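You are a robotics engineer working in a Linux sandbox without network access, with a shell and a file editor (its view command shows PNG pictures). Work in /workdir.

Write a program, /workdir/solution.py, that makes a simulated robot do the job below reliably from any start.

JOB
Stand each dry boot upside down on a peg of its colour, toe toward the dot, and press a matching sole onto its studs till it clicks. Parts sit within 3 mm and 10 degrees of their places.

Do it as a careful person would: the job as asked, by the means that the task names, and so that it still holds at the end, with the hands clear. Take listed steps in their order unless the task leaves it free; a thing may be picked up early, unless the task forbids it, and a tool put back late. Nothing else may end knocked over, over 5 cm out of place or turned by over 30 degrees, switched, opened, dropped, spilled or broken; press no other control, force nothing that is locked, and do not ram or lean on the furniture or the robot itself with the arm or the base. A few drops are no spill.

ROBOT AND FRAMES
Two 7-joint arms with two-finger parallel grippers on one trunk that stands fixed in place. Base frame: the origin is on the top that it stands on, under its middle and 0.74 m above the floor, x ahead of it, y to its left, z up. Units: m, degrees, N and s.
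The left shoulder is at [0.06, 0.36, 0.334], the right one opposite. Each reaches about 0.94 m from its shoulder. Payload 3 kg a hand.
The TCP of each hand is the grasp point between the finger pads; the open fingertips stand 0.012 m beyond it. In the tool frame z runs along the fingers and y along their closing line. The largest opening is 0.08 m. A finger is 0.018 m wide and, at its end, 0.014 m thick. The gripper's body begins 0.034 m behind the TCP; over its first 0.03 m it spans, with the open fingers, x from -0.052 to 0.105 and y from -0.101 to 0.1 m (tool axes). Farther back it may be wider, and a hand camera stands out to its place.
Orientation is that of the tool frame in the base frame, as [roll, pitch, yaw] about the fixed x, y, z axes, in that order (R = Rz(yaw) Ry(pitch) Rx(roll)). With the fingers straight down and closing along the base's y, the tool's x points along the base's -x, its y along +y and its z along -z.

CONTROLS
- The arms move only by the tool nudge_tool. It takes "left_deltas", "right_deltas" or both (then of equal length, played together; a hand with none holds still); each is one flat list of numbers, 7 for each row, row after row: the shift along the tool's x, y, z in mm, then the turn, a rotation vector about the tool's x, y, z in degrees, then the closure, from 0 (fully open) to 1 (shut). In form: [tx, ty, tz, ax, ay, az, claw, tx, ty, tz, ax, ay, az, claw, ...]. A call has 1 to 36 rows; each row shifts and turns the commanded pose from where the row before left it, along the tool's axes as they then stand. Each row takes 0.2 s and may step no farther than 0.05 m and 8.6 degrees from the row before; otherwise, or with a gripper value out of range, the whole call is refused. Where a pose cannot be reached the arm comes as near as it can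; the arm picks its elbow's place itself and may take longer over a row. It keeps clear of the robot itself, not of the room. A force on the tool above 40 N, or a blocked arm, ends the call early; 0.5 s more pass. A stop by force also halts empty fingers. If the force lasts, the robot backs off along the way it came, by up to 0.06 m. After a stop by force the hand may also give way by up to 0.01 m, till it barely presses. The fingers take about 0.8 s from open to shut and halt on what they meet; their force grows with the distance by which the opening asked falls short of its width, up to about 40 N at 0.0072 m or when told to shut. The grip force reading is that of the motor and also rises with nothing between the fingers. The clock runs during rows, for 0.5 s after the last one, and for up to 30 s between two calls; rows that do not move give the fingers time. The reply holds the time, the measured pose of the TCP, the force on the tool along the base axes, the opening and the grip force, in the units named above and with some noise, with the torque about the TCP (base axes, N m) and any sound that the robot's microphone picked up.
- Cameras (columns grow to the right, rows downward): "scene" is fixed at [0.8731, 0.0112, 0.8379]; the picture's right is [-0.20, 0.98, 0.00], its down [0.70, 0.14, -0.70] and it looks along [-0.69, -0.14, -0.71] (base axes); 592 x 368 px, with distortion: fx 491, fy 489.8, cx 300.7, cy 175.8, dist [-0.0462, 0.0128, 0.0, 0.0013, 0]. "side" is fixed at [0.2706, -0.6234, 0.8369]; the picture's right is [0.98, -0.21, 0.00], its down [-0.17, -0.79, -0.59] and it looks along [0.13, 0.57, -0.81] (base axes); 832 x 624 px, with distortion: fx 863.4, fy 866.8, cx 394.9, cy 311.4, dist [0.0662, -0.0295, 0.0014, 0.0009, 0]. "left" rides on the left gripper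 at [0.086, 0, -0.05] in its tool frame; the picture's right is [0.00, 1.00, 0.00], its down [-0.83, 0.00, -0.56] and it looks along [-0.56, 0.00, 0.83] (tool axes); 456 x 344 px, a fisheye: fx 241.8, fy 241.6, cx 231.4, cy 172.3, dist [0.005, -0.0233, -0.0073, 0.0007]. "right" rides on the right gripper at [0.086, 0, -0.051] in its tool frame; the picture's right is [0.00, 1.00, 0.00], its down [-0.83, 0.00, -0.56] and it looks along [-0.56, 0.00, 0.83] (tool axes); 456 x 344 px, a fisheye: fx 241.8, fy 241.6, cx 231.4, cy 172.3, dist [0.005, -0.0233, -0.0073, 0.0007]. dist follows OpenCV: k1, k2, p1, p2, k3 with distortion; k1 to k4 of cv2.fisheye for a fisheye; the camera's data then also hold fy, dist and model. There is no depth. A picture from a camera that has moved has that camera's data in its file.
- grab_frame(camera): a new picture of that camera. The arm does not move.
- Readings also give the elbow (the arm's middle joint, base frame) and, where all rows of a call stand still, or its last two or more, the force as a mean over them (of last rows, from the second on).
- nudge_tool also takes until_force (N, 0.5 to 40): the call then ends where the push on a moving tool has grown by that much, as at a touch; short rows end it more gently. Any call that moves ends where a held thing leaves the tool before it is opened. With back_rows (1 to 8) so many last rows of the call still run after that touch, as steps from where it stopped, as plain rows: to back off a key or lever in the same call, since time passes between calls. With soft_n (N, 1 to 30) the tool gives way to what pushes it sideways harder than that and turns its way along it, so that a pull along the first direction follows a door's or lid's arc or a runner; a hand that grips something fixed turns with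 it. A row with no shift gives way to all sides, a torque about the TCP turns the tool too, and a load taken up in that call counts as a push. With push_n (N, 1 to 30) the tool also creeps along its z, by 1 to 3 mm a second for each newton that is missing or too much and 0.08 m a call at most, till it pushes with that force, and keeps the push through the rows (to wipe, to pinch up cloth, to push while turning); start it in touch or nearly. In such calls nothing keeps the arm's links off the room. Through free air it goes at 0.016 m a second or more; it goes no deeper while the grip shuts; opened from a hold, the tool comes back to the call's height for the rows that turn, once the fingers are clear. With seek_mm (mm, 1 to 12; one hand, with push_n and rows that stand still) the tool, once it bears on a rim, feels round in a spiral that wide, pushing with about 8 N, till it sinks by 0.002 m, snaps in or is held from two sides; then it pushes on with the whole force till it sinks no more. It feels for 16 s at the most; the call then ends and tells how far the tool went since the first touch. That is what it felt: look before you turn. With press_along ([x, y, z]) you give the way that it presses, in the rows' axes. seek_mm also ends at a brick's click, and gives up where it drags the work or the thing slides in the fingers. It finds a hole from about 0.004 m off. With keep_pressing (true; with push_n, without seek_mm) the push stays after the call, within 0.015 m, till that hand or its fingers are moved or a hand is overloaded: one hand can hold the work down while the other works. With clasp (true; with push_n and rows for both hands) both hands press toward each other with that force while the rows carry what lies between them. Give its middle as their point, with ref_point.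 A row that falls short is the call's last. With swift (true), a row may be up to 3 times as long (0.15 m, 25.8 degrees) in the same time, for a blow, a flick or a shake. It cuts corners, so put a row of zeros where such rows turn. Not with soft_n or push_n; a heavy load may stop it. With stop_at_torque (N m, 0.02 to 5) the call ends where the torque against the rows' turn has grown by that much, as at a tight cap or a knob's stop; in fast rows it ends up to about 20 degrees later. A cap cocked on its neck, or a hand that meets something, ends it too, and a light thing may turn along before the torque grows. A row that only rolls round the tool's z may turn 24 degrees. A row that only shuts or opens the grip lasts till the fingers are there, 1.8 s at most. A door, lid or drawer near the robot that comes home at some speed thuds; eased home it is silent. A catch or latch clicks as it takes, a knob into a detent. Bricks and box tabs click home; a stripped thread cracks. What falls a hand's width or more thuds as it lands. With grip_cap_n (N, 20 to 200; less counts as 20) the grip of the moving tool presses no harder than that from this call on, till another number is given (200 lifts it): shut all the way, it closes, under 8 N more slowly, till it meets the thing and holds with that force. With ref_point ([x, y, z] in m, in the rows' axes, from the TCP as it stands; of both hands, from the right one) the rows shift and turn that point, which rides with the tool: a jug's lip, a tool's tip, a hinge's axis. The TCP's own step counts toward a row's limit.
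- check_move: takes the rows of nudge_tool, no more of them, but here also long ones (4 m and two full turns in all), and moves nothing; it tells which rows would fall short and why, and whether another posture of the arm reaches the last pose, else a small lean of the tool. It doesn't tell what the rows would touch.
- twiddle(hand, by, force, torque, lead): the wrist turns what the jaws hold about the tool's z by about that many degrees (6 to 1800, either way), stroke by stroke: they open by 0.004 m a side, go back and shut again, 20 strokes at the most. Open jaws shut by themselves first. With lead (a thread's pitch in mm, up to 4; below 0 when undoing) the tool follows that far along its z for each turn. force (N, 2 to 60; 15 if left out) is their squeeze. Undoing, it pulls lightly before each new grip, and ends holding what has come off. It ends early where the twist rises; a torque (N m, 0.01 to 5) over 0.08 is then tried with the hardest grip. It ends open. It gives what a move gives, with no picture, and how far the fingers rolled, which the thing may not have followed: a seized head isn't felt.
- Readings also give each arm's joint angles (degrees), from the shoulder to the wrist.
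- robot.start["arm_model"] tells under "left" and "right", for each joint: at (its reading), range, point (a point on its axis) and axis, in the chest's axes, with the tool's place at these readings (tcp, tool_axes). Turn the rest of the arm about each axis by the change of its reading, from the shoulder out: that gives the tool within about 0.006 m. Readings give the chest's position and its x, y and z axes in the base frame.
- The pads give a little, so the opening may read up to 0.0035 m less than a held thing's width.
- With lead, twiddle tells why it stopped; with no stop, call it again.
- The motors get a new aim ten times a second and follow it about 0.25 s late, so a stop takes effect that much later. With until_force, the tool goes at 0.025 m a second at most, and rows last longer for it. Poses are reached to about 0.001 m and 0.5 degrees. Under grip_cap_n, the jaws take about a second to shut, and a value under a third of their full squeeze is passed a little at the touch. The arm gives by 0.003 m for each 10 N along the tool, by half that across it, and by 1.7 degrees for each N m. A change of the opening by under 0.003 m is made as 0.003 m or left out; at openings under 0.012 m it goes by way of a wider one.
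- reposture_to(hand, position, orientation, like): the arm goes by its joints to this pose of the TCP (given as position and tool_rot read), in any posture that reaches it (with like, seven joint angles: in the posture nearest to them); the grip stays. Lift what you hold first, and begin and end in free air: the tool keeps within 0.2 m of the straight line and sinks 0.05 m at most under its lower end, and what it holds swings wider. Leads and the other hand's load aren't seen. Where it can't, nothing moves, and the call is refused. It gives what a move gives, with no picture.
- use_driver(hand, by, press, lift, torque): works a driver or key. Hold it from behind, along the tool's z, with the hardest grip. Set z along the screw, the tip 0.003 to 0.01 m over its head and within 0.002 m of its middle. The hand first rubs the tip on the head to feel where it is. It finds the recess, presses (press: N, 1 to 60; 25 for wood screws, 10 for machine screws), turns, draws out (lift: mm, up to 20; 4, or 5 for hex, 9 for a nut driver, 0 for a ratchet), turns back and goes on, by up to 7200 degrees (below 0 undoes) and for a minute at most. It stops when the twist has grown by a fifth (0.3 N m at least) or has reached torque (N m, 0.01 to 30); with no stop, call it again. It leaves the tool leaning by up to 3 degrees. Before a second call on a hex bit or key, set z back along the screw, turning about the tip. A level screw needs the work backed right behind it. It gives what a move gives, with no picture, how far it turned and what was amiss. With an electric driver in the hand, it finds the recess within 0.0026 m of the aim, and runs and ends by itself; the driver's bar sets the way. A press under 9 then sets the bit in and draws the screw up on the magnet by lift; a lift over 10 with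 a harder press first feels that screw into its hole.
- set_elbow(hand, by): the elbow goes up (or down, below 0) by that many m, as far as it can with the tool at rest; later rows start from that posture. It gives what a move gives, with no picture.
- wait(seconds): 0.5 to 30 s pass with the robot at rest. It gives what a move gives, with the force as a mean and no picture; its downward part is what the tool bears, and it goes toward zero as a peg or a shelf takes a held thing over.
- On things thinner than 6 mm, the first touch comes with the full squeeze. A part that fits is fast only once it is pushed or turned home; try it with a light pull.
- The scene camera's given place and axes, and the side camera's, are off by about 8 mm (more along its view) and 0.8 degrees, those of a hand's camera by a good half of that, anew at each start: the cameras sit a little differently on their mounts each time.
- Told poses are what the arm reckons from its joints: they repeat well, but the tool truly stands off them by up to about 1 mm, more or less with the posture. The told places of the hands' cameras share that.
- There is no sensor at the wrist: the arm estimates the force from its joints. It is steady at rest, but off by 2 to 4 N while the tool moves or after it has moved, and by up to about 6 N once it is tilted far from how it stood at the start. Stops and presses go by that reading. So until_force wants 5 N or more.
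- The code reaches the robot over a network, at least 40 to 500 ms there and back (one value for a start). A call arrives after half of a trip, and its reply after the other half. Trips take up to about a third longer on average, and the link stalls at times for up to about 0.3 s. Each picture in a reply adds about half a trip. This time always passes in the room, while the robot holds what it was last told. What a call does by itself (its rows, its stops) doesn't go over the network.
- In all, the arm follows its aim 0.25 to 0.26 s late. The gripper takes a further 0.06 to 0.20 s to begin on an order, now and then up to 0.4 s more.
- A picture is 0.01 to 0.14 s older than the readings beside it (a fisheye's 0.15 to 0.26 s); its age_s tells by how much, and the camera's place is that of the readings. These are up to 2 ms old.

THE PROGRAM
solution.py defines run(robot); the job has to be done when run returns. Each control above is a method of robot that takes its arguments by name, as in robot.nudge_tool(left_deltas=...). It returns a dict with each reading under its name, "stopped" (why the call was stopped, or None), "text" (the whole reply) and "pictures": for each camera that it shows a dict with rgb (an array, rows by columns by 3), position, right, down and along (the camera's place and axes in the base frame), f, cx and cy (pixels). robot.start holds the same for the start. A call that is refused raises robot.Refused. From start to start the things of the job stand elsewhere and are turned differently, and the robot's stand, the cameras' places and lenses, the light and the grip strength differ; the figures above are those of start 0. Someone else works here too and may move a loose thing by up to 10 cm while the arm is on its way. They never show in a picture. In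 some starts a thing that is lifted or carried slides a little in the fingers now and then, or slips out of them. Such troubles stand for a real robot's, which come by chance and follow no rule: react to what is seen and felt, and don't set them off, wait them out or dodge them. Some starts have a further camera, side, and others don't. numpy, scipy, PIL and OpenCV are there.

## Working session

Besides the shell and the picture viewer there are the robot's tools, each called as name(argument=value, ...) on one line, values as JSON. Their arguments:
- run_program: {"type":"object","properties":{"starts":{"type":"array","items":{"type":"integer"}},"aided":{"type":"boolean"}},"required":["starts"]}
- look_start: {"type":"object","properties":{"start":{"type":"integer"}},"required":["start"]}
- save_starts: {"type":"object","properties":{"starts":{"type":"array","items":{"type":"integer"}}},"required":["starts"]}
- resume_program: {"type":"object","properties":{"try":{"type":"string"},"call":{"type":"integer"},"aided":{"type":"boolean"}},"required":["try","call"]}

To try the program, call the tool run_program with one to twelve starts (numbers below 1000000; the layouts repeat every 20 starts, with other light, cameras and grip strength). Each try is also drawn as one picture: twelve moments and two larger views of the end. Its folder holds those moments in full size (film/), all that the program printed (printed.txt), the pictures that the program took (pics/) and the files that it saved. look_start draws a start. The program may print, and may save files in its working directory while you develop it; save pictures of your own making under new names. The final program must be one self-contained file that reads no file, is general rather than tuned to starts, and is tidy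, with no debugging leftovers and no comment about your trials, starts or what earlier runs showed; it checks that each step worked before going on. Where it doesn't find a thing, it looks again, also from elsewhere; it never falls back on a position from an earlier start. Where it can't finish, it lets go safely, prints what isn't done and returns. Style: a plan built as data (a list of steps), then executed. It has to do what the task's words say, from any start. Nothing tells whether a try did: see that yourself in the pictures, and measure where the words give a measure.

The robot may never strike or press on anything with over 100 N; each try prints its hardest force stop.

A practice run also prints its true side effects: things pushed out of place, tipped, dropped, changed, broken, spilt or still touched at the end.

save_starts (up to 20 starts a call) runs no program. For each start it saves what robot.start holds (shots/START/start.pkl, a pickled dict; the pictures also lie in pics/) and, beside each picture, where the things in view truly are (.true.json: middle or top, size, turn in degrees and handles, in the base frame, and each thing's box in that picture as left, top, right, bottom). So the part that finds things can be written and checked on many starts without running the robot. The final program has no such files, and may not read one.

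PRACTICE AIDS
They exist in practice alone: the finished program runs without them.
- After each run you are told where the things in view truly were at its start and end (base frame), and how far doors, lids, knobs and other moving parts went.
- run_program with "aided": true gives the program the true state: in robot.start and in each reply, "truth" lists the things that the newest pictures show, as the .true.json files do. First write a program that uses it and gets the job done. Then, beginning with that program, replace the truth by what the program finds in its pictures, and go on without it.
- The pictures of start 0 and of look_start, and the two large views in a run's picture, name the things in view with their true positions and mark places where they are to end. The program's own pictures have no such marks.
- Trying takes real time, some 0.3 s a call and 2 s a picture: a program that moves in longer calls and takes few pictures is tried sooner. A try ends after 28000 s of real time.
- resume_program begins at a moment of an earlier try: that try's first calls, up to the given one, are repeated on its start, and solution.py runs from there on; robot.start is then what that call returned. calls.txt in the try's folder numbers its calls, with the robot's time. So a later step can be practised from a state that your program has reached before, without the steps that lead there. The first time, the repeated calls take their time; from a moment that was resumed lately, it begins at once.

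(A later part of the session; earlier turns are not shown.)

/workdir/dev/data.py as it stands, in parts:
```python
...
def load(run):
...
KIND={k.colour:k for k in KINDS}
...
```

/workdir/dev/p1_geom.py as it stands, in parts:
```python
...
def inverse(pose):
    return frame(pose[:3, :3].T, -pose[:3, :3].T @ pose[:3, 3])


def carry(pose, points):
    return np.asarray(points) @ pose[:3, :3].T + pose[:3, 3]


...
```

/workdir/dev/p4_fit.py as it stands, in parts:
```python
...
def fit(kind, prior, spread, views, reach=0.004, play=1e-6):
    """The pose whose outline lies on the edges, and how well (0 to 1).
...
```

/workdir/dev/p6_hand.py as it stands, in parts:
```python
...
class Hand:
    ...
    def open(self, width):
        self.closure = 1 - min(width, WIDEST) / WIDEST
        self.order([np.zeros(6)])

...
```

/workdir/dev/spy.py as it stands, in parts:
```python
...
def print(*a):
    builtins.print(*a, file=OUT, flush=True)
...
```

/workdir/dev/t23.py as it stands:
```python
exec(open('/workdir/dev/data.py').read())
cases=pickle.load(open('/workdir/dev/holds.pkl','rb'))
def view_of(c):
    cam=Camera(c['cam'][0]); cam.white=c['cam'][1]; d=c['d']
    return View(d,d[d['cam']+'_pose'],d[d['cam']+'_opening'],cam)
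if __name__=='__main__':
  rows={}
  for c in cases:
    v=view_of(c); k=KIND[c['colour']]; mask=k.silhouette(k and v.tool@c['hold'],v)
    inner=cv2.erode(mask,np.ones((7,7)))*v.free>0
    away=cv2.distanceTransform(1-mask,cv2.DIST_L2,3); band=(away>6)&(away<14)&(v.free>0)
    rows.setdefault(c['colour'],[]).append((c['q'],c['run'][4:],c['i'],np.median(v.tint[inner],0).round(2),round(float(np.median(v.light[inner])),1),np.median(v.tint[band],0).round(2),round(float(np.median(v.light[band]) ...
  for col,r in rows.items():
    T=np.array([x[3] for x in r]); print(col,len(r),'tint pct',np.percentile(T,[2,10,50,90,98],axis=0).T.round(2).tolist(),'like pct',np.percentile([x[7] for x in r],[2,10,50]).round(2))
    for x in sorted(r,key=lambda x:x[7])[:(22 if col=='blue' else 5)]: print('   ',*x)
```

```bash
cd /workdir/dev; python3 t33.py | tail -n +29 | cut -c1-175 | grep -E "black|brown" | grep -v " OK "
```

```text
('start112', 110) black    -1.0 q 0.96 | before [-0.  -0.2] -1 | first [-0.2 -0.3] 0 | old [-0.3 -0.3] 0 q0.95 | 1 [-2.2  1.2] 0 q0.92 | 2 [-0.1 -0.5] 0 q0.96
('start133', 95) black    -0.7 q 0.81 | before [-1.1 -0.1] 0 | first [-0.  -0.6] 1 | old [-0.  -1.1] 1 q0.87 | 1 [-0.  -0.9] 0 q0.78 | 2 [-0.  -0.9] 1 q0.84
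('start21', 102) black    -1.0 q 0.79 | before [-0.5  0.5] 0 | first [-0.6  0.4] 2 | old [-0.8  0.4] 1 q0.80 | 1 [-0.6  0.7] 0 q0.79 | 2 [-0.6  0.6] 1 q0.80
('start21', 115) black    -1.0 q 0.76 | before [-0.2  0.1] -9 | first [-0.2 -0.1] -6 | old [-0.1  1.3] -2 q0.90 | 1 [-0.2 -0.3] -8 q0.57 | 2 [-0.   1.6] -7 q0.70
('start219', 111) black    1.0 q 0.75 | before [ 0.2 -1.1] 175 | first [ 0.3 -1.1] 175 | old [ 0.6 -1.2] 175 q0.79 | 1 [ 0.3 -3.3] 175 q0.78 | 2 [ 0.3 -5.6] 175 q0.79
('start247', 143) black    -1.0 q 0.92 | before [ 2.9 -0.4] 0 | first [ 1.5 -1.3] 1 | old [-0.1 -0. ] 1 q0.94 | 1 [-0.5  0.3] 0 q0.96 | 2 [ 1.5 -1.3] 1 q0.93
('start247', 145) black    -1.0 q 0.94 | before [ 1.5 -0.4] 0 | first [ 0.6 -1. ] 1 | old [-0.6 -0.1] 0 q0.97 | 1 [-1.7  0.8] 0 q0.95 | 2 [ 0.4 -0.8] 0 q0.96
('start91', 141) black    -1.0 q 0.92 | before [0.4 0.5] -2 | first [0.4 0.4] -1 | old [0.4 1.2] -1 q0.94 | 1 [0.5 1.5] -2 q0.91 | 2 [0.5 1.4] -1 q0.93
('start21', 99) black    -1.0 q 0.77 | before [ 0.6 -0.1] 0 | first [0.4 0.1] 2 | old [0.2 0.1] 2 q0.81 | 1 [ 0.3 -1.8] 0 q0.77 | 2 [0.4 0.1] 1 q0.78
('start21', 112) black    -0.9 q 0.92 | before [-0.2  0.5] 3 | first [-0.3  0.4] 2 | old [-0.3  0.3] 0 q0.95 | 1 [-0.3  0.5] 3 q0.91 | 2 [-0.3  0.4] 3 q0.92
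('start247', 100) black    -1.0 q 0.93 | before [1.  0.2] 0 | first [ 1.3 -0.6] 1 | old [ 1.4 -0.6] 1 q0.94 | 1 [-1.2 -1.6] 0 q0.94 | 2 [ 1.3 -0.6] 1 q0.94
('start247', 111) black    -1.0 q 0.93 | before [ 1.9 -0.3] 0 | first [ 0.7 -1.2] 0 | old [-0.4 -0.3] 1 q0.88 | 1 [-1.3  0.4] 0 q0.91 | 2 [-1.4  0.5] 1 q0.93
('start91', 113) black    -1.0 q 0.89 | before [ 6.4 -0.4] -1 | first [ 3.8 -3.1] 1 | old [ 1.9 -1.8] -0 q0.93 | 1 [ 1.  -1.1] -1 q0.94 | 2 [-1.2  0.8] 0 q0.97
('start91', 127) black    -1.0 q 0.92 | before [ 4.1 -0.1] -1 | first [ 2.1 -1.8] -0 | old [ 0.6 -0.8] 0 q0.95 | 1 [-0.3 -0.2] -0 q0.96 | 2 [-2.5  1.5] 1 q0.97
('start1000', 118) black    -1.0 q 0.89 | before [2.6 0.6] 0 | first [ 1.5 -0.3] 1 | old [-0.3  1.2] 0 q0.95 | 1 [-0.8  1.6] 0 q0.95 | 2 [-0.8  1.5] 0 q0.94
('start1043', 118) black    -1.0 q 0.87 | before [ 5.9 -0.1] -1 | first [ 2.9 -2.9] 0 | old [ 2.5 -2.6] 0 q0.91 | 1 [-1.7  0.6] -0 q0.91 | 2 [-1.9  0.9] 0 q0.92
('start1065', 183) black    -1.0 q 0.93 | before [1.2 0.6] 0 | first [0.5 0. ] 0 | old [0.6 0. ] 1 q0.93 | 1 [-1.5  1.5] 1 q0.94 | 2 [-1.6  1.6] 1 q0.94
('start1065', 185) black    -1.0 q 0.92 | before [ 3.  -0.2] 0 | first [ 1.7 -1.2] 1 | old [-0.1  0. ] 1 q0.96 | 1 [-2.8  1.9] 1 q0.94 | 2 [-0.7  0.4] 1 q0.96
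('start1108', 164) black    1.0 q 0.69 | before [-0.1 -2.9] 175 | first [-0.1 -3.1] 177 | old [ 0.2 -1.5] 178 q0.69 | 1 [-0.2 -3.2] 175 q0.68 | 2 [-0.1 -2.9] 176 q0.69
('start1108', 165) black    1.0 q 0.19 | before [ 0.7 -1. ] 1 | first [ 0.6 -1.9] -0 | old [ 0.6 -0.2] -8 q0.49 | 1 [ 0.5 -2.6] 1 q0.18 | 2 [ 0.2 -5.5] -4 q0.40
('start1129', 118) black    -1.0 q 0.89 | before [ 2.7 -0.3] 0 | first [ 1.4 -1.4] 1 | old [-0.7 -0. ] 1 q0.95 | 1 [-3.1  1.6] 1 q0.94 | 2 [-3.2  1.7] 2 q0.96
('start1129', 129) black    -1.0 q 0.93 | before [ 2.  -0.1] -1 | first [ 0.6 -1.2] -1 | old [-0.9 -0.2] 0 q0.96 | 1 [-1.6  0.3] -0 q0.95 | 2 [-1.3  0.1] 0 q0.96
('start1150', 148) black    -1.0 q 0.95 | before [ 0.5 -0.3] 0 | first [-0.3 -1.1] 1 | old [-1.8  0. ] 0 q0.97 | 1 [-2.6  0.5] 0 q0.94 | 2 [-2.3  0.4] 1 q0.96
('start1172', 110) black    -1.0 q 0.83 | before [-0.4 -0.1] -0 | first [-0.9  0.5] 4 | old [-5.   4.9] 37 q0.85 | 1 [4.9 2.5] 1 q0.78 | 2 [4.8 2.4] 2 q0.87
('start1238', 110) black    -0.9 q 0.87 | before [2.6 0.4] 0 | first [0.3 1.5] 1 | old [0.3 1.4] 1 q0.88 | 1 [0.3 1.8] 0 q0.87 | 2 [-0.8 -1. ] 1 q0.88
('start112', 85) brown    -1.0 q 0.9 | before [0.3 0.3] 0 | first [0.3 0.6] 2 | old [0.2 0.6] 2 q0.91 | 1 [0.3 0.8] 0 q0.89 | 2 [0.5 1.8] 1 q0.90
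('start219', 99) brown    -1.0 q 0.97 | before [0.1 0.7] 0 | first [-0.   0.3] 1 | old [-0.1  0.4] 1 q0.95 | 1 [-0.   0.3] 0 q0.94 | 2 [0.1 0.2] 1 q0.95
('start219', 105) brown    -1.0 q 0.87 | before [1.5 0.4] 0 | first [ 0.5 -0.3] 1 | old [-1.   0.8] 0 q0.95 | 1 [-3.8  3. ] 1 q0.93 | 2 [-3.9  3.1] 1 q0.95
('start236', 100) brown    0.5 q 0.19 | before [-0.7 -0.5] 97 | first [-0.8  1.7] 96 | old [-0.6 -2.2] 57 q0.20 | 1 [-0.7 -8.4] 97 q0.10 | 2 [-0.7 -6. ] 97 q0.08
('start247', 85) brown    -1.0 q 0.92 | before [-0.2 -0.1] 0 | first [-0.4 -0.8] 1 | old [-0.5 -0.8] 2 q0.95 | 1 [ 2.  -1.9] 0 q0.91 | 2 [-0.3 -0.9] 1 q0.94
('start247', 75) brown    -1.0 q 0.93 | before [ 0.5 -0.2] 0 | first [ 0.2 -0.8] 1 | old [-1.8  0.1] 2 q0.94 | 1 [-0.1 -0.7] 1 q0.94 | 2 [ 2.8 -1.9] 0 q0.92
('start247', 88) brown    -0.7 q 0.85 | before [-0.1  0.1] 0 | first [ 0.1 -0.7] 0 | old [-0.  -1.5] 0 q0.94 | 1 [-0.2 -2.3] 0 q0.92 | 2 [-0.2 -2.4] 1 q0.93
('start91', 85) brown    -1.0 q 0.94 | before [-0.5  0. ] 0 | first [-0.5 -0.2] 1 | old [-0.6 -0.1] 1 q0.93 | 1 [-0.5 -0.1] 0 q0.91 | 2 [-0.5  1.7] 1 q0.92
('start1000', 96) brown    -1.0 q 0.92 | before [4.7 0.2] 0 | first [ 2.7 -1.6] 1 | old [ 1.2 -0.6] 1 q0.94 | 1 [0.3 0.1] 0 q0.95 | 2 [-2.1  1.9] 1 q0.96
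('start1043', 102) brown    -1.0 q 0.91 | before [ 3.5 -0.4] 0 | first [ 1.7 -2. ] 2 | old [ 0.3 -0.9] 1 q0.96 | 1 [-0.5 -0.2] 0 q0.92 | 2 [-3.1  2. ] 1 q0.93
('start1043', 110) brown    -1.0 q 0.9 | before [1.4 0.3] 0 | first [ 0.2 -0.2] 1 | old [-0.6  0.6] 0 q0.96 | 1 [ 0.5 -0.4] 0 q0.92 | 2 [ 2.7 -2.2] 1 q0.91
('start1065', 125) brown    -1.0 q 0.69 | before [ 0.6 -0.5] -5 | first [ 1.1 -0.3] -8 | old [ 0.9 -0.4] -6 q0.76 | 1 [ 1.1 -0.6] -5 q0.67 | 2 [ 1.1 -0.4] -6 q0.69
('start1087', 75) brown    -1.0 q 0.91 | before [-1.4 -0.4] 0 | first [-1.5 -0.5] 1 | old [-1.6 -0.5] 1 q0.93 | 1 [-3.7  0.4] 1 q0.90 | 2 [-3.9  0.5] 2 q0.93
('start1087', 80) brown    -1.0 q 0.93 | before [-0.4  0.5] -2 | first [-1.3 -0.3] -1 | old [-1.1 -0.3] -0 q0.97 | 1 [ 1.3 -2.1] -2 q0.89 | 2 [-3.2  1.3] 0 q0.95
('start1108', 95) brown    -1.0 q 0.86 | before [ 3.9 -0. ] 0 | first [ 2.4 -1.2] 1 | old [ 4.6 -2.5] 2 q0.82 | 1 [0.3 0.3] 0 q0.92 | 2 [-1.9  1.9] 1 q0.90
('start1108', 97) brown    -1.0 q 0.89 | before [ 5.3 -2.2] -9 | first [ 4.6 -1.9] 0 | old [ 4.  -1.6] 0 q0.92 | 1 [2.1 1.4] -9 q0.36 | 2 [-1.3  0.9] -4 q0.84
('start1129', 85) brown    -1.0 q 0.93 | before [2.2 0.2] -1 | first [ 0.8 -0.8] -0 | old [-0.8  0.3] -0 q0.94 | 1 [ 0.8 -0.8] -1 q0.92 | 2 [-3.6  2.2] 1 q0.94
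('start1150', 109) brown    1.0 q 0.71 | before [-0.   0.3] 0 | first [-0.1  0.4] 1 | old [0.  0.1] 0 q0.74 | 1 [-0.   0.4] 1 q0.73 | 2 [ 0.1 -1.2] 1 q0.71
('start1150', 110) brown    1.0 q 0.24 | before [-0.8 -0.6] 1 | first [-1.1 -0.5] -2 | old [-1.2  0.6] -0 q0.64 | 1 [-0.9  1.7] 1 q0.21 | 2 [-1.3 -0.5] -1 q0.31
('start1150', 114) brown    1.0 q 0.86 | before [0.  0.1] 1 | first [0.1 0.1] 1 | old [ 0.3 -0. ] 1 q0.88 | 1 [0.1 0. ] 1 q0.82 | 2 [ 0.2 -1.5] 1 q0.85
('start1150', 118) brown    -1.0 q 0.9 | before [-0.4 -0.4] -3 | first [0.3 0. ] -4 | old [-0.9  1.2] -3 q0.95 | 1 [ 2.4 -1.7] -3 q0.77 | 2 [-1.6  1.7] -3 q0.85
```

```bash
cd /workdir/dev; cat > t32.py <<'EOF'
__name__='x'
exec(open('/workdir/dev/t23.py').read())
np.set_printoptions(precision=1,suppress=True,linewidth=220)
CEN={'blue':[0.00812,0,0.01847],'pink':[0.00623,0,0.01302],'black':[0,0,0.0052],'brown':[0,0,0.0052]}
def best(it): return max(it,key=lambda o:o[1])
def err(k,pose,T):
    tilt=np.degrees(np.arccos(pose[2,2])); tilt=180-tilt if k.is_boot else tilt
    return carry(inverse(pose),T['centre'])*1000-np.array(CEN[k.colour])*1000, tilt-T['tilt']
old={r['key']:r for r in pickle.load(open('/tmp/holdrows.pkl','rb'))}
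rows=[]
for c in cases:
    key=(c['run'][4:],c['i'],c['colour'])
    d=c['d']; k=KIND[c['colour']]; hold=c['hold']
    if key not in old or old[key]['ok']: continue
    v=view_of(c); before=v.tool@hold
    mid=carry(before,k.middle)
    T=[t for t in d['truth'] or [] if k.name in t['name'] and np.linalg.norm(mid-t['centre'])<0.025]
    if not T: continue
    T=min(T,key=lambda t:np.linalg.norm(mid-t['centre']))
    closing=hold[1,:3]**2; spread=np.r_[2-1.7*closing,1.5+4.5*closing]
    pose,q=fit(k,before,spread,[v])
    r=dict(key=key,q=q,before=err(k,before,T)+(0,),first=err(k,pose,T)+(q,),final=hold[2,2],old=old[key]['old'])
    p,q=fit(k,pose,spread,[v]); r['again']=err(k,p,T)+(q,)
    along=hold[0,:3]**2
    p,q=fit(k,before,np.r_[0.4+5*along,1.5+4.5*closing],[v],0.006); r['along']=err(k,p,T)+(q,)
    p,q=fit(k,before,np.r_[0.4+5*along,1.5+1.5*closing],[v],0.006); r['along2']=err(k,p,T)+(q,)
    print(key,round(r['final'],1),*[f"| {n} {r[n][0][::2]} {r[n][1]:.0f} q{r[n][2]:.2f}" for n in ('before','first','again','along','along2','old')])
EOF
python3 t32.py | sort -k3,3 -s | sed 's/start//; s/ \+/ /g'
```

```text
('112', 110, 'black') -1.0 | before [-0. -0.2] -1 q0.00 | first [-0.2 -0.3] 0 q0.96 | again [-0.3 -0.3] 0 q0.96 | along [-0.3 -0.3] 0 q0.95 | along2 [-0.3 -0.3] 0 q0.95 | old [-0.3 -0.3] 0 q0.95
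('133', 95, 'black') -0.7 | before [-1.1 -0.1] 0 q0.00 | first [-0. -0.6] 1 q0.81 | again [-0.1 -0.9] 1 q0.89 | along [-0.1 -0.6] 0 q0.84 | along2 [-0. -0.7] 0 q0.84 | old [-0. -1.1] 1 q0.87
('21', 102, 'black') -1.0 | before [-0.5 0.5] 0 q0.00 | first [-0.6 0.4] 2 q0.79 | again [-0.7 0.3] 2 q0.80 | along [-0.7 0.6] 2 q0.78 | along2 [-0.7 0.5] 1 q0.80 | old [-0.8 0.4] 1 q0.80
('21', 115, 'black') -1.0 | before [-0.2 0.1] -9 q0.00 | first [-0.2 -0.1] -6 q0.76 | again [-0.3 0. ] -4 q0.87 | along [-0.3 0.1] -6 q0.79 | along2 [-0.3 0.1] -7 q0.74 | old [-0.1 1.3] -2 q0.90
('219', 111, 'black') 1.0 | before [ 0.2 -1.1] 175 q0.00 | first [ 0.3 -1.1] 175 q0.75 | again [ 0.4 -1.2] 175 q0.79 | along [ 0.4 -1.2] 175 q0.79 | along2 [ 0.4 -1.1] 175 q0.79 | old [ 0.6 -1.2] 175 q0.79
('247', 143, 'black') -1.0 | before [ 2.9 -0.4] 0 q0.00 | first [ 1.5 -1.3] 1 q0.92 | again [ 1.3 -1.2] 1 q0.90 | along [ 0.7 -0.6] 0 q0.92 | along2 [ 0.7 -0.6] 1 q0.93 | old [-0.1 -0. ] 1 q0.94
('247', 145, 'black') -1.0 | before [ 1.5 -0.4] 0 q0.00 | first [ 0.6 -1. ] 1 q0.94 | again [ 0.6 -1. ] 1 q0.94 | along [ 0.2 -0.6] 1 q0.95 | along2 [ 0.2 -0.6] 0 q0.96 | old [-0.6 -0.1] 0 q0.97
('91', 141, 'black') -1.0 | before [0.4 0.5] -2 q0.00 | first [0.4 0.4] -1 q0.92 | again [0.4 0.5] -0 q0.91 | along [0.4 0.4] -0 q0.91 | along2 [0.4 0.4] -1 q0.92 | old [0.4 1.2] -1 q0.94
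('21', 99, 'black') -1.0 | before [ 0.6 -0.1] 0 q0.00 | first [0.4 0.1] 2 q0.77 | again [0.3 0.1] 2 q0.79 | along [ 0.3 -0.1] 1 q0.79 | along2 [ 0.3 -0.1] 0 q0.79 | old [0.2 0.1] 2 q0.81
('21', 112, 'black') -0.9 | before [-0.2 0.5] 3 q0.00 | first [-0.3 0.4] 2 q0.92 | again [-0.3 0.4] 0 q0.96 | along [-0.4 0.4] 2 q0.92 | along2 [-0.4 0.4] 2 q0.92 | old [-0.3 0.3] 0 q0.95
('247', 100, 'black') -1.0 | before [1. 0.2] 0 q0.00 | first [ 1.3 -0.6] 1 q0.93 | again [ 1.4 -0.6] 1 q0.94 | along [ 1.6 -0.4] 1 q0.94 | along2 [ 1.7 -0.4] 1 q0.94 | old [ 1.4 -0.6] 1 q0.94
('247', 111, 'black') -1.0 | before [ 1.9 -0.3] 0 q0.00 | first [ 0.7 -1.2] 0 q0.93 | again [ 0.6 -1.1] 0 q0.89 | along [ 0.1 -0.7] 0 q0.88 | along2 [ 0.1 -0.7] 0 q0.88 | old [-0.4 -0.3] 1 q0.88
('91', 113, 'black') -1.0 | before [ 6.4 -0.4] -1 q0.00 | first [ 3.8 -3.1] 1 q0.89 | again [ 3.4 -2.9] 1 q0.90 | along [ 1.1 -1.1] -1 q0.90 | along2 [ 1.1 -1.1] -1 q0.91 | old [ 1.9 -1.8] -0 q0.93
('91', 127, 'black') -1.0 | before [ 4.1 -0.1] -1 q0.00 | first [ 2.1 -1.8] -0 q0.92 | again [ 2.1 -1.9] -0 q0.89 | along [ 0.7 -0.8] -1 q0.90 | along2 [ 0.7 -0.8] -1 q0.91 | old [ 0.6 -0.8] 0 q0.95
('1000', 118, 'black') -1.0 | before [2.6 0.6] 0 q0.00 | first [ 1.5 -0.3] 1 q0.89 | again [ 1.4 -0.2] 1 q0.91 | along [0.7 0.3] 1 q0.89 | along2 [0.7 0.3] 1 q0.92 | old [-0.3 1.2] 0 q0.95
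('1043', 118, 'black') -1.0 | before [ 5.9 -0.1] -1 q0.00 | first [ 2.9 -2.9] 0 q0.87 | again [ 2.6 -2.7] 1 q0.90 | along [ 0.2 -0.8] -1 q0.89 | along2 [ 0.3 -0.8] -1 q0.86 | old [ 2.5 -2.6] 0 q0.91
('1065', 183, 'black') -1.0 | before [1.2 0.6] 0 q0.00 | first [0.5 0. ] 0 q0.93 | again [0.3 0.2] 0 q0.92 | along [0.2 0.3] 0 q0.94 | along2 [0.1 0.4] 0 q0.93 | old [0.6 0. ] 1 q0.93
('1065', 185, 'black') -1.0 | before [ 3. -0.2] 0 q0.00 | first [ 1.7 -1.2] 1 q0.92 | again [ 1.7 -1.3] 1 q0.91 | along [ 1. -0.7] 0 q0.92 | along2 [ 1. -0.7] 0 q0.91 | old [-0.1 0. ] 1 q0.96
('1108', 164, 'black') 1.0 | before [-0.1 -2.9] 175 q0.00 | first [-0.1 -3.1] 177 q0.69 | again [-0.1 -2.9] 179 q0.73 | along [-0.1 -2.8] 177 q0.72 | along2 [-0.1 -3. ] 177 q0.70 | old [ 0.2 -1.5] 178 q0.69
('1108', 165, 'black') 1.0 | before [ 0.7 -1. ] 1 q0.00 | first [ 0.6 -1.9] -0 q0.19 | again [ 0.5 -1.8] -2 q0.27 | along [ 0.5 -1.1] -1 q0.24 | along2 [ 0.5 -1.1] -1 q0.23 | old [ 0.6 -0.2] -8 q0.49
('1129', 118, 'black') -1.0 | before [ 2.7 -0.3] 0 q0.00 | first [ 1.4 -1.4] 1 q0.89 | again [ 1. -1.2] 1 q0.91 | along [ 0.6 -0.9] 1 q0.90 | along2 [ 0.5 -0.8] 0 q0.91 | old [-0.7 -0. ] 1 q0.95
('1129', 129, 'black') -1.0 | before [ 2. -0.1] -1 q0.00 | first [ 0.6 -1.2] -1 q0.93 | again [ 0.5 -1.2] -1 q0.92 | along [-0.4 -0.5] -0 q0.94 | along2 [-0.3 -0.6] -0 q0.92 | old [-0.9 -0.2] 0 q0.96
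('1150', 148, 'black') -1.0 | before [ 0.5 -0.3] 0 q0.00 | first [-0.3 -1.1] 1 q0.95 | again [-0.3 -1. ] 1 q0.95 | along [-0.8 -0.7] 0 q0.95 | along2 [-0.9 -0.6] 0 q0.94 | old [-1.8 0. ] 0 q0.97
('1172', 110, 'black') -1.0 | before [-0.4 -0.1] -0 q0.00 | first [-0.9 0.5] 4 q0.83 | again [-1. 0.5] 4 q0.88 | along [-1.4 0.4] 4 q0.85 | along2 [-0.9 0.5] 4 q0.83 | old [-5. 4.9] 37 q0.85
('1238', 110, 'black') -0.9 | before [2.6 0.4] 0 q0.00 | first [0.3 1.5] 1 q0.87 | again [0.4 1.6] 2 q0.87 | along [0.2 1.1] 1 q0.87 | along2 [0.3 1.5] 1 q0.87 | old [0.3 1.4] 1 q0.88
('112', 74, 'blue') -0.7 | before [-0.6 -2.8] 6 q0.00 | first [-0.6 -1.6] 1 q0.82 | again [-0.6 -1.5] 0 q0.85 | along [-0.6 -1.5] 1 q0.85 | along2 [-0.6 -1.6] 2 q0.81 | old [-0.5 -1.4] 0 q0.85
('154', 56, 'blue') -0.5 | before [-0.5 0.4] -1 q0.00 | first [-0.5 -0.4] 3 q0.64 | again [-0.5 -1.2] 3 q0.64 | along [-0.4 -0.5] 2 q0.63 | along2 [-0.4 0. ] 2 q0.62 | old [-0.3 -1. ] 12 q0.59
('247', 78, 'blue') 1.0 | before [2.2 3.3] -1 q0.00 | first [1. 0.9] 2 q0.65 | again [0.2 0.4] 3 q0.73 | along [1.6 2. ] 6 q0.69 | along2 [1.8 2.2] 3 q0.63 | old [0.4 1.1] 6 q0.79
('91', 57, 'blue') -0.5 | before [-1.1 -1.2] -1 q0.00 | first [-1.1 0.4] 2 q0.57 | again [-1. -0.8] 3 q0.62 | along [-1.1 -0.7] 2 q0.57 | along2 [-1.2 -0.1] 1 q0.55 | old [-1.2 -3.2] 5 q0.70
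('91', 66, 'blue') 0.5 | before [-0.9 -1. ] -0 q0.00 | first [-0.8 -1.2] -0 q0.85 | again [-0.8 -1.1] 0 q0.87 | along [-0.8 -1.2] -0 q0.84 | along2 [-0.8 -1.2] -0 q0.85 | old [0.2 0.9] 4 q0.82
('247', 51, 'blue') -0.3 | before [-2.1 -2.3] -2 q0.00 | first [-2.2 -2.6] 1 q0.79 | again [-2.1 -2.8] 1 q0.80 | along [-2.3 -3.4] -1 q0.74 | along2 [-2.2 -2.7] -1 q0.73 | old [-2.1 -6.1] 3 q0.83
('247', 56, 'blue') 1.0 | before [1. 3.5] -1 q0.00 | first [0.5 0.9] 2 q0.71 | again [-0.5 0.2] 2 q0.73 | along [0.7 2. ] 7 q0.74 | along2 [1.7 2.8] 2 q0.59 | old [-1.1 -0.3] 2 q0.78
('44', 66, 'blue') -0.7 | before [-0.5 -0.6] -0 q0.00 | first [-0.5 0.1] -0 q0.48 | again [-0.8 0.1] -0 q0.62 | along [-1. 0.2] -1 q0.59 | along2 [-0.9 0.2] -1 q0.58 | old [-1. 0.1] 0 q0.76
('91', 66, 'blue') 1.0 | before [2.2 2.8] -2 q0.00 | first [1. 1.1] 2 q0.71 | again [0.4 0.9] 3 q0.79 | along [1.4 1.7] 4 q0.76 | along2 [1.6 1.8] 3 q0.71 | old [0.2 0.9] 4 q0.82
('91', 73, 'blue') -0.5 | before [ 0.2 -0.8] -1 q0.00 | first [ 0.2 -2.7] -0 q0.67 | again [ 0.3 -3.3] -0 q0.69 | along [ 0.3 -2.5] -0 q0.69 | along2 [ 0.3 -2.9] -1 q0.68 | old [0.1 4.2] -30 q0.65
('1043', 59, 'blue') 1.0 | before [1.9 1.3] -2 q0.00 | first [1. 0.1] 1 q0.77 | again [ 0.5 -0.3] 1 q0.78 | along [0.8 0.4] 3 q0.78 | along2 [1.5 0.7] 1 q0.71 | old [0.1 0. ] 4 q0.85
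('1065', 56, 'blue') -0.5 | before [ 0.3 -2.7] 2 q0.00 | first [ 0.3 -2.7] 1 q0.65 | again [ 0.3 -2. ] 1 q0.65 | along [ 0.3 -3.2] 2 q0.66 | along2 [ 0.3 -3.4] 2 q0.68 | old [ 0.5 -2.9] 6 q0.64
('1065', 92, 'blue') -0.5 | before [ 0.2 -3.7] 3 q0.00 | first [ 0.3 -3.4] 5 q0.63 | again [ 0.3 -3.1] 2 q0.63 | along [ 0.3 -3.4] 5 q0.63 | along2 [ 0.3 -3.6] 5 q0.61 | old [ 0.3 -4. ] 1 q0.64
('1065', 97, 'blue') -0.5 | before [-0.9 -0.4] -0 q0.00 | first [-0.7 -2. ] -1 q0.58 | again [-0.7 -2.3] -1 q0.59 | along [-0.8 -1.7] -1 q0.58 | along2 [-0.8 -2.1] -1 q0.57 | old [-0.6 -2.6] 5 q0.59
('1065', 114, 'blue') -0.5 | before [-0.2 -0.5] 0 q0.00 | first [-0.2 -2.2] -0 q0.52 | again [-0.1 -2.6] 0 q0.53 | along [-0.1 -2.3] 0 q0.54 | along2 [-0. -2.2] 0 q0.52 | old [-0.2 4.3] -29 q0.64
('1065', 204, 'blue') -0.5 | before [-0.4 -1.1] -0 q0.00 | first [-0.4 -3.1] -0 q0.56 | again [-0.4 -3.8] 0 q0.58 | along [-0.4 -2.7] 0 q0.56 | along2 [-0.4 -2.7] -0 q0.56 | old [-0.5 2.7] -27 q0.63
('1065', 230, 'blue') -0.5 | before [-0.5 -0.7] -0 q0.00 | first [-0.5 -2.5] -1 q0.55 | again [-0.5 -3.4] -0 q0.53 | along [-0.4 -2.1] -0 q0.55 | along2 [-0.5 -2.9] -0 q0.55 | old [-0.3 -1.9] 8 q0.58
('1065', 260, 'blue') -0.5 | before [-0.5 -0. ] -1 q0.00 | first [-0.4 -1.7] -1 q0.62 | again [-0.3 -1.9] -1 q0.63 | along [-0.4 -1.5] -1 q0.61 | along2 [-0.4 -1.7] -1 q0.61 | old [-0.1 -2.3] 5 q0.61
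('1065', 273, 'blue') -0.5 | before [ 0.1 -2.8] 3 q0.00 | first [ 0.1 -3.6] 4 q0.70 | again [ 0.1 -3.9] 2 q0.72 | along [ 0.1 -2.9] 2 q0.69 | along2 [ 0.1 -3.2] 3 q0.71 | old [ 0.2 -3.4] 6 q0.73
('1108', 65, 'blue') 1.0 | before [1.6 1.3] -3 q0.00 | first [ 0.7 -0.2] 0 q0.68 | again [ 0.3 -0.4] 1 q0.68 | along [0.9 0.3] 3 q0.71 | along2 [1.1 0.4] 2 q0.67 | old [ 0.2 -0.2] 3 q0.71
('1129', 68, 'blue') 1.0 | before [-0.4 0.9] -4 q0.00 | first [-0.5 -0.4] 0 q0.74 | again [-1.1 -0.6] 1 q0.75 | along [-0.3 0.1] 2 q0.74 | along2 [0. 0.1] 0 q0.70 | old [1. 1.6] 7 q0.83
('1150', 73, 'blue') -0.3 | before [ 0.4 -1.9] -6 q0.00 | first [ 0.4 -1.7] 0 q0.70 | again [ 0.4 -0.9] 1 q0.72 | along [ 0.1 -2.7] -10 q0.07 | along2 [-0. -2.6] -8 q0.07 | old [0.1 2.9] -31 q0.73
('1150', 78, 'blue') -0.5 | before [-0.3 -0.5] -1 q0.00 | first [-0.1 -2.1] 1 q0.67 | again [-0.1 -2.9] 1 q0.68 | along [-0.1 -2.4] 0 q0.67 | along2 [-0.1 -2.7] 0 q0.66 | old [-0.1 -3. ] 0 q0.66
('112', 85, 'brown') -1.0 | before [0.3 0.3] 0 q0.00 | first [0.3 0.6] 2 q0.90 | again [0.3 0.6] 2 q0.90 | along [0.3 0.6] 2 q0.90 | along2 [0.3 0.5] 1 q0.89 | old [0.2 0.6] 2 q0.91
('219', 99, 'brown') -1.0 | before [0.1 0.7] 0 q0.00 | first [-0. 0.3] 1 q0.97 | again [-0.1 0.4] 1 q0.97 | along [-0.3 0.5] 1 q0.96 | along2 [-0.3 0.5] 1 q0.96 | old [-0.1 0.4] 1 q0.95
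('219', 105, 'brown') -1.0 | before [1.5 0.4] 0 q0.00 | first [ 0.5 -0.3] 1 q0.87 | again [ 0.6 -0.4] 1 q0.90 | along [-0. 0.1] 1 q0.90 | along2 [-0.2 0.2] 1 q0.91 | old [-1. 0.8] 0 q0.95
('236', 100, 'brown') 0.5 | before [-0.7 -0.5] 97 q0.00 | first [-0.8 1.7] 96 q0.19 | again [-0.8 2.3] 95 q0.22 | along [-0.7 -1.2] 92 q0.00 | along2 [-0.6 0.3] 97 q0.00 | old [-0.6 -2.2] 57 q0.20
('247', 85, 'brown') -1.0 | before [-0.2 -0.1] 0 q0.00 | first [-0.4 -0.8] 1 q0.92 | again [-0.2 -0.9] 1 q0.92 | along [-0.7 -0.7] 1 q0.94 | along2 [-0.7 -0.7] 1 q0.92 | old [-0.5 -0.8] 2 q0.95
('247', 75, 'brown') -1.0 | before [ 0.5 -0.2] 0 q0.00 | first [ 0.2 -0.8] 1 q0.93 | again [ 0.3 -0.9] 1 q0.91 | along [-0.1 -0.7] 1 q0.93 | along2 [-0.1 -0.7] 1 q0.93 | old [-1.8 0.1] 2 q0.94
('247', 88, 'brown') -0.7 | before [-0.1 0.1] 0 q0.00 | first [ 0.1 -0.7] 0 q0.85 | again [ 0. -1.1] 0 q0.90 | along [ 0.2 -0.7] 0 q0.90 | along2 [ 0. -1.] 0 q0.90 | old [-0. -1.5] 0 q0.94
('91', 85, 'brown') -1.0 | before [-0.5 0. ] 0 q0.00 | first [-0.5 -0.2] 1 q0.94 | again [-0.5 -0.1] 1 q0.93 | along [-0.5 -0.1] 1 q0.94 | along2 [-0.6 -0.1] 1 q0.92 | old [-0.6 -0.1] 1 q0.93
('1000', 96, 'brown') -1.0 | before [4.7 0.2] 0 q0.00 | first [ 2.7 -1.6] 1 q0.92 | again [ 2.7 -1.6] 1 q0.93 | along [ 0.9 -0.3] 0 q0.93 | along2 [ 0.9 -0.3] 1 q0.93 | old [ 1.2 -0.6] 1 q0.94
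('1043', 102, 'brown') -1.0 | before [ 3.5 -0.4] 0 q0.00 | first [ 1.7 -2. ] 2 q0.91 | again [ 1.8 -2. ] 2 q0.93 | along [ 0.3 -0.8] 1 q0.90 | along2 [ 0.2 -0.8] 1 q0.93 | old [ 0.3 -0.9] 1 q0.96
('1043', 110, 'brown') -1.0 | before [1.4 0.3] 0 q0.00 | first [ 0.2 -0.2] 1 q0.90 | again [-0. 0.] 0 q0.90 | along [-0.2 0.2] 0 q0.94 | along2 [-0.2 0.2] 0 q0.91 | old [-0.6 0.6] 0 q0.96
('1065', 125, 'brown') -1.0 | before [ 0.6 -0.5] -5 q0.00 | first [ 1.1 -0.3] -8 q0.69 | again [ 1. -0.5] -8 q0.70 | along [ 0.8 -0.6] -7 q0.71 | along2 [ 0.9 -0.6] -7 q0.71 | old [ 0.9 -0.4] -6 q0.76
('1087', 75, 'brown') -1.0 | before [-1.4 -0.4] 0 q0.00 | first [-1.5 -0.5] 1 q0.91 | again [-1.6 -0.5] 1 q0.96 | along [-1.6 -0.5] 1 q0.91 | along2 [-1.6 -0.4] 1 q0.91 | old [-1.6 -0.5] 1 q0.93
('1087', 80, 'brown') -1.0 | before [-0.4 0.5] -2 q0.00 | first [-1.3 -0.3] -1 q0.93 | again [-1.1 -0.3] -1 q0.96 | along [-1.8 0.2] -0 q0.93 | along2 [-1.9 0.3] -1 q0.92 | old [-1.1 -0.3] -0 q0.97
('1108', 95, 'brown') -1.0 | before [ 3.9 -0. ] 0 q0.00 | first [ 2.4 -1.2] 1 q0.86 | again [ 2.3 -1.1] 1 q0.86 | along [ 1.5 -0.5] 0 q0.89 | along2 [ 1.5 -0.5] 0 q0.89 | old [ 4.6 -2.5] 2 q0.82
('1108', 97, 'brown') -1.0 | before [ 5.3 -2.2] -9 q0.00 | first [ 4.6 -1.9] 0 q0.89 | again [ 4.9 -1.9] 1 q0.88 | along [ 3.7 -1.5] -0 q0.91 | along2 [ 3.9 -1.6] -1 q0.88 | old [ 4. -1.6] 0 q0.92
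('1129', 85, 'brown') -1.0 | before [2.2 0.2] -1 q0.00 | first [ 0.8 -0.8] -0 q0.93 | again [ 0.7 -0.7] -0 q0.93 | along [-0. -0.2] -1 q0.93 | along2 [-0.2 -0.1] -1 q0.93 | old [-0.8 0.3] -0 q0.94
('1150', 109, 'brown') 1.0 | before [-0. 0.3] 0 q0.00 | first [-0.1 0.4] 1 q0.71 | again [-0.1 0.1] 1 q0.74 | along [-0. 0.3] 1 q0.71 | along2 [-0. 0.1] 1 q0.74 | old [0. 0.1] 0 q0.74
('1150', 110, 'brown') 1.0 | before [-0.8 -0.6] 1 q0.00 | first [-1.1 -0.5] -2 q0.24 | again [-1.4 -0.6] -3 q0.30 | along [-1.1 -0.6] -3 q0.24 | along2 [-1.2 -0.6] -1 q0.23 | old [-1.2 0.6] -0 q0.64
('1150', 114, 'brown') 1.0 | before [0. 0.1] 1 q0.00 | first [0.1 0.1] 1 q0.86 | again [0.2 0.1] 1 q0.87 | along [0.2 0. ] 1 q0.87 | along2 [0.2 0. ] 1 q0.86 | old [ 0.3 -0. ] 1 q0.88
('1150', 118, 'brown') -1.0 | before [-0.4 -0.4] -3 q0.00 | first [0.3 0. ] -4 q0.90 | again [0.4 0. ] -4 q0.92 | along [ 0.7 -0.3] -3 q0.89 | along2 [ 0.5 -0.2] -3 q0.85 | old [-0.9 1.2] -3 q0.95
('154', 43, 'pink') -0.3 | before [-0.1 -0.4] -3 q0.00 | first [-0.1 0.4] 0 q0.72 | again [-0.1 1.4] 0 q0.72 | along [-0.2 -1. ] -1 q0.65 | along2 [-0.2 -0.9] -1 q0.64 | old [-0.1 -2.2] 3 q0.76
('247', 48, 'pink') -0.3 | before [ 0.2 -1.2] -4 q0.00 | first [ 0.2 -1.6] 1 q0.83 | again [ 0.1 -1.4] 2 q0.83 | along [ 0.1 -2.5] -1 q0.70 | along2 [ 0. -2.1] -2 q0.69 | old [ 0.2 -0.6] 2 q0.84
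```

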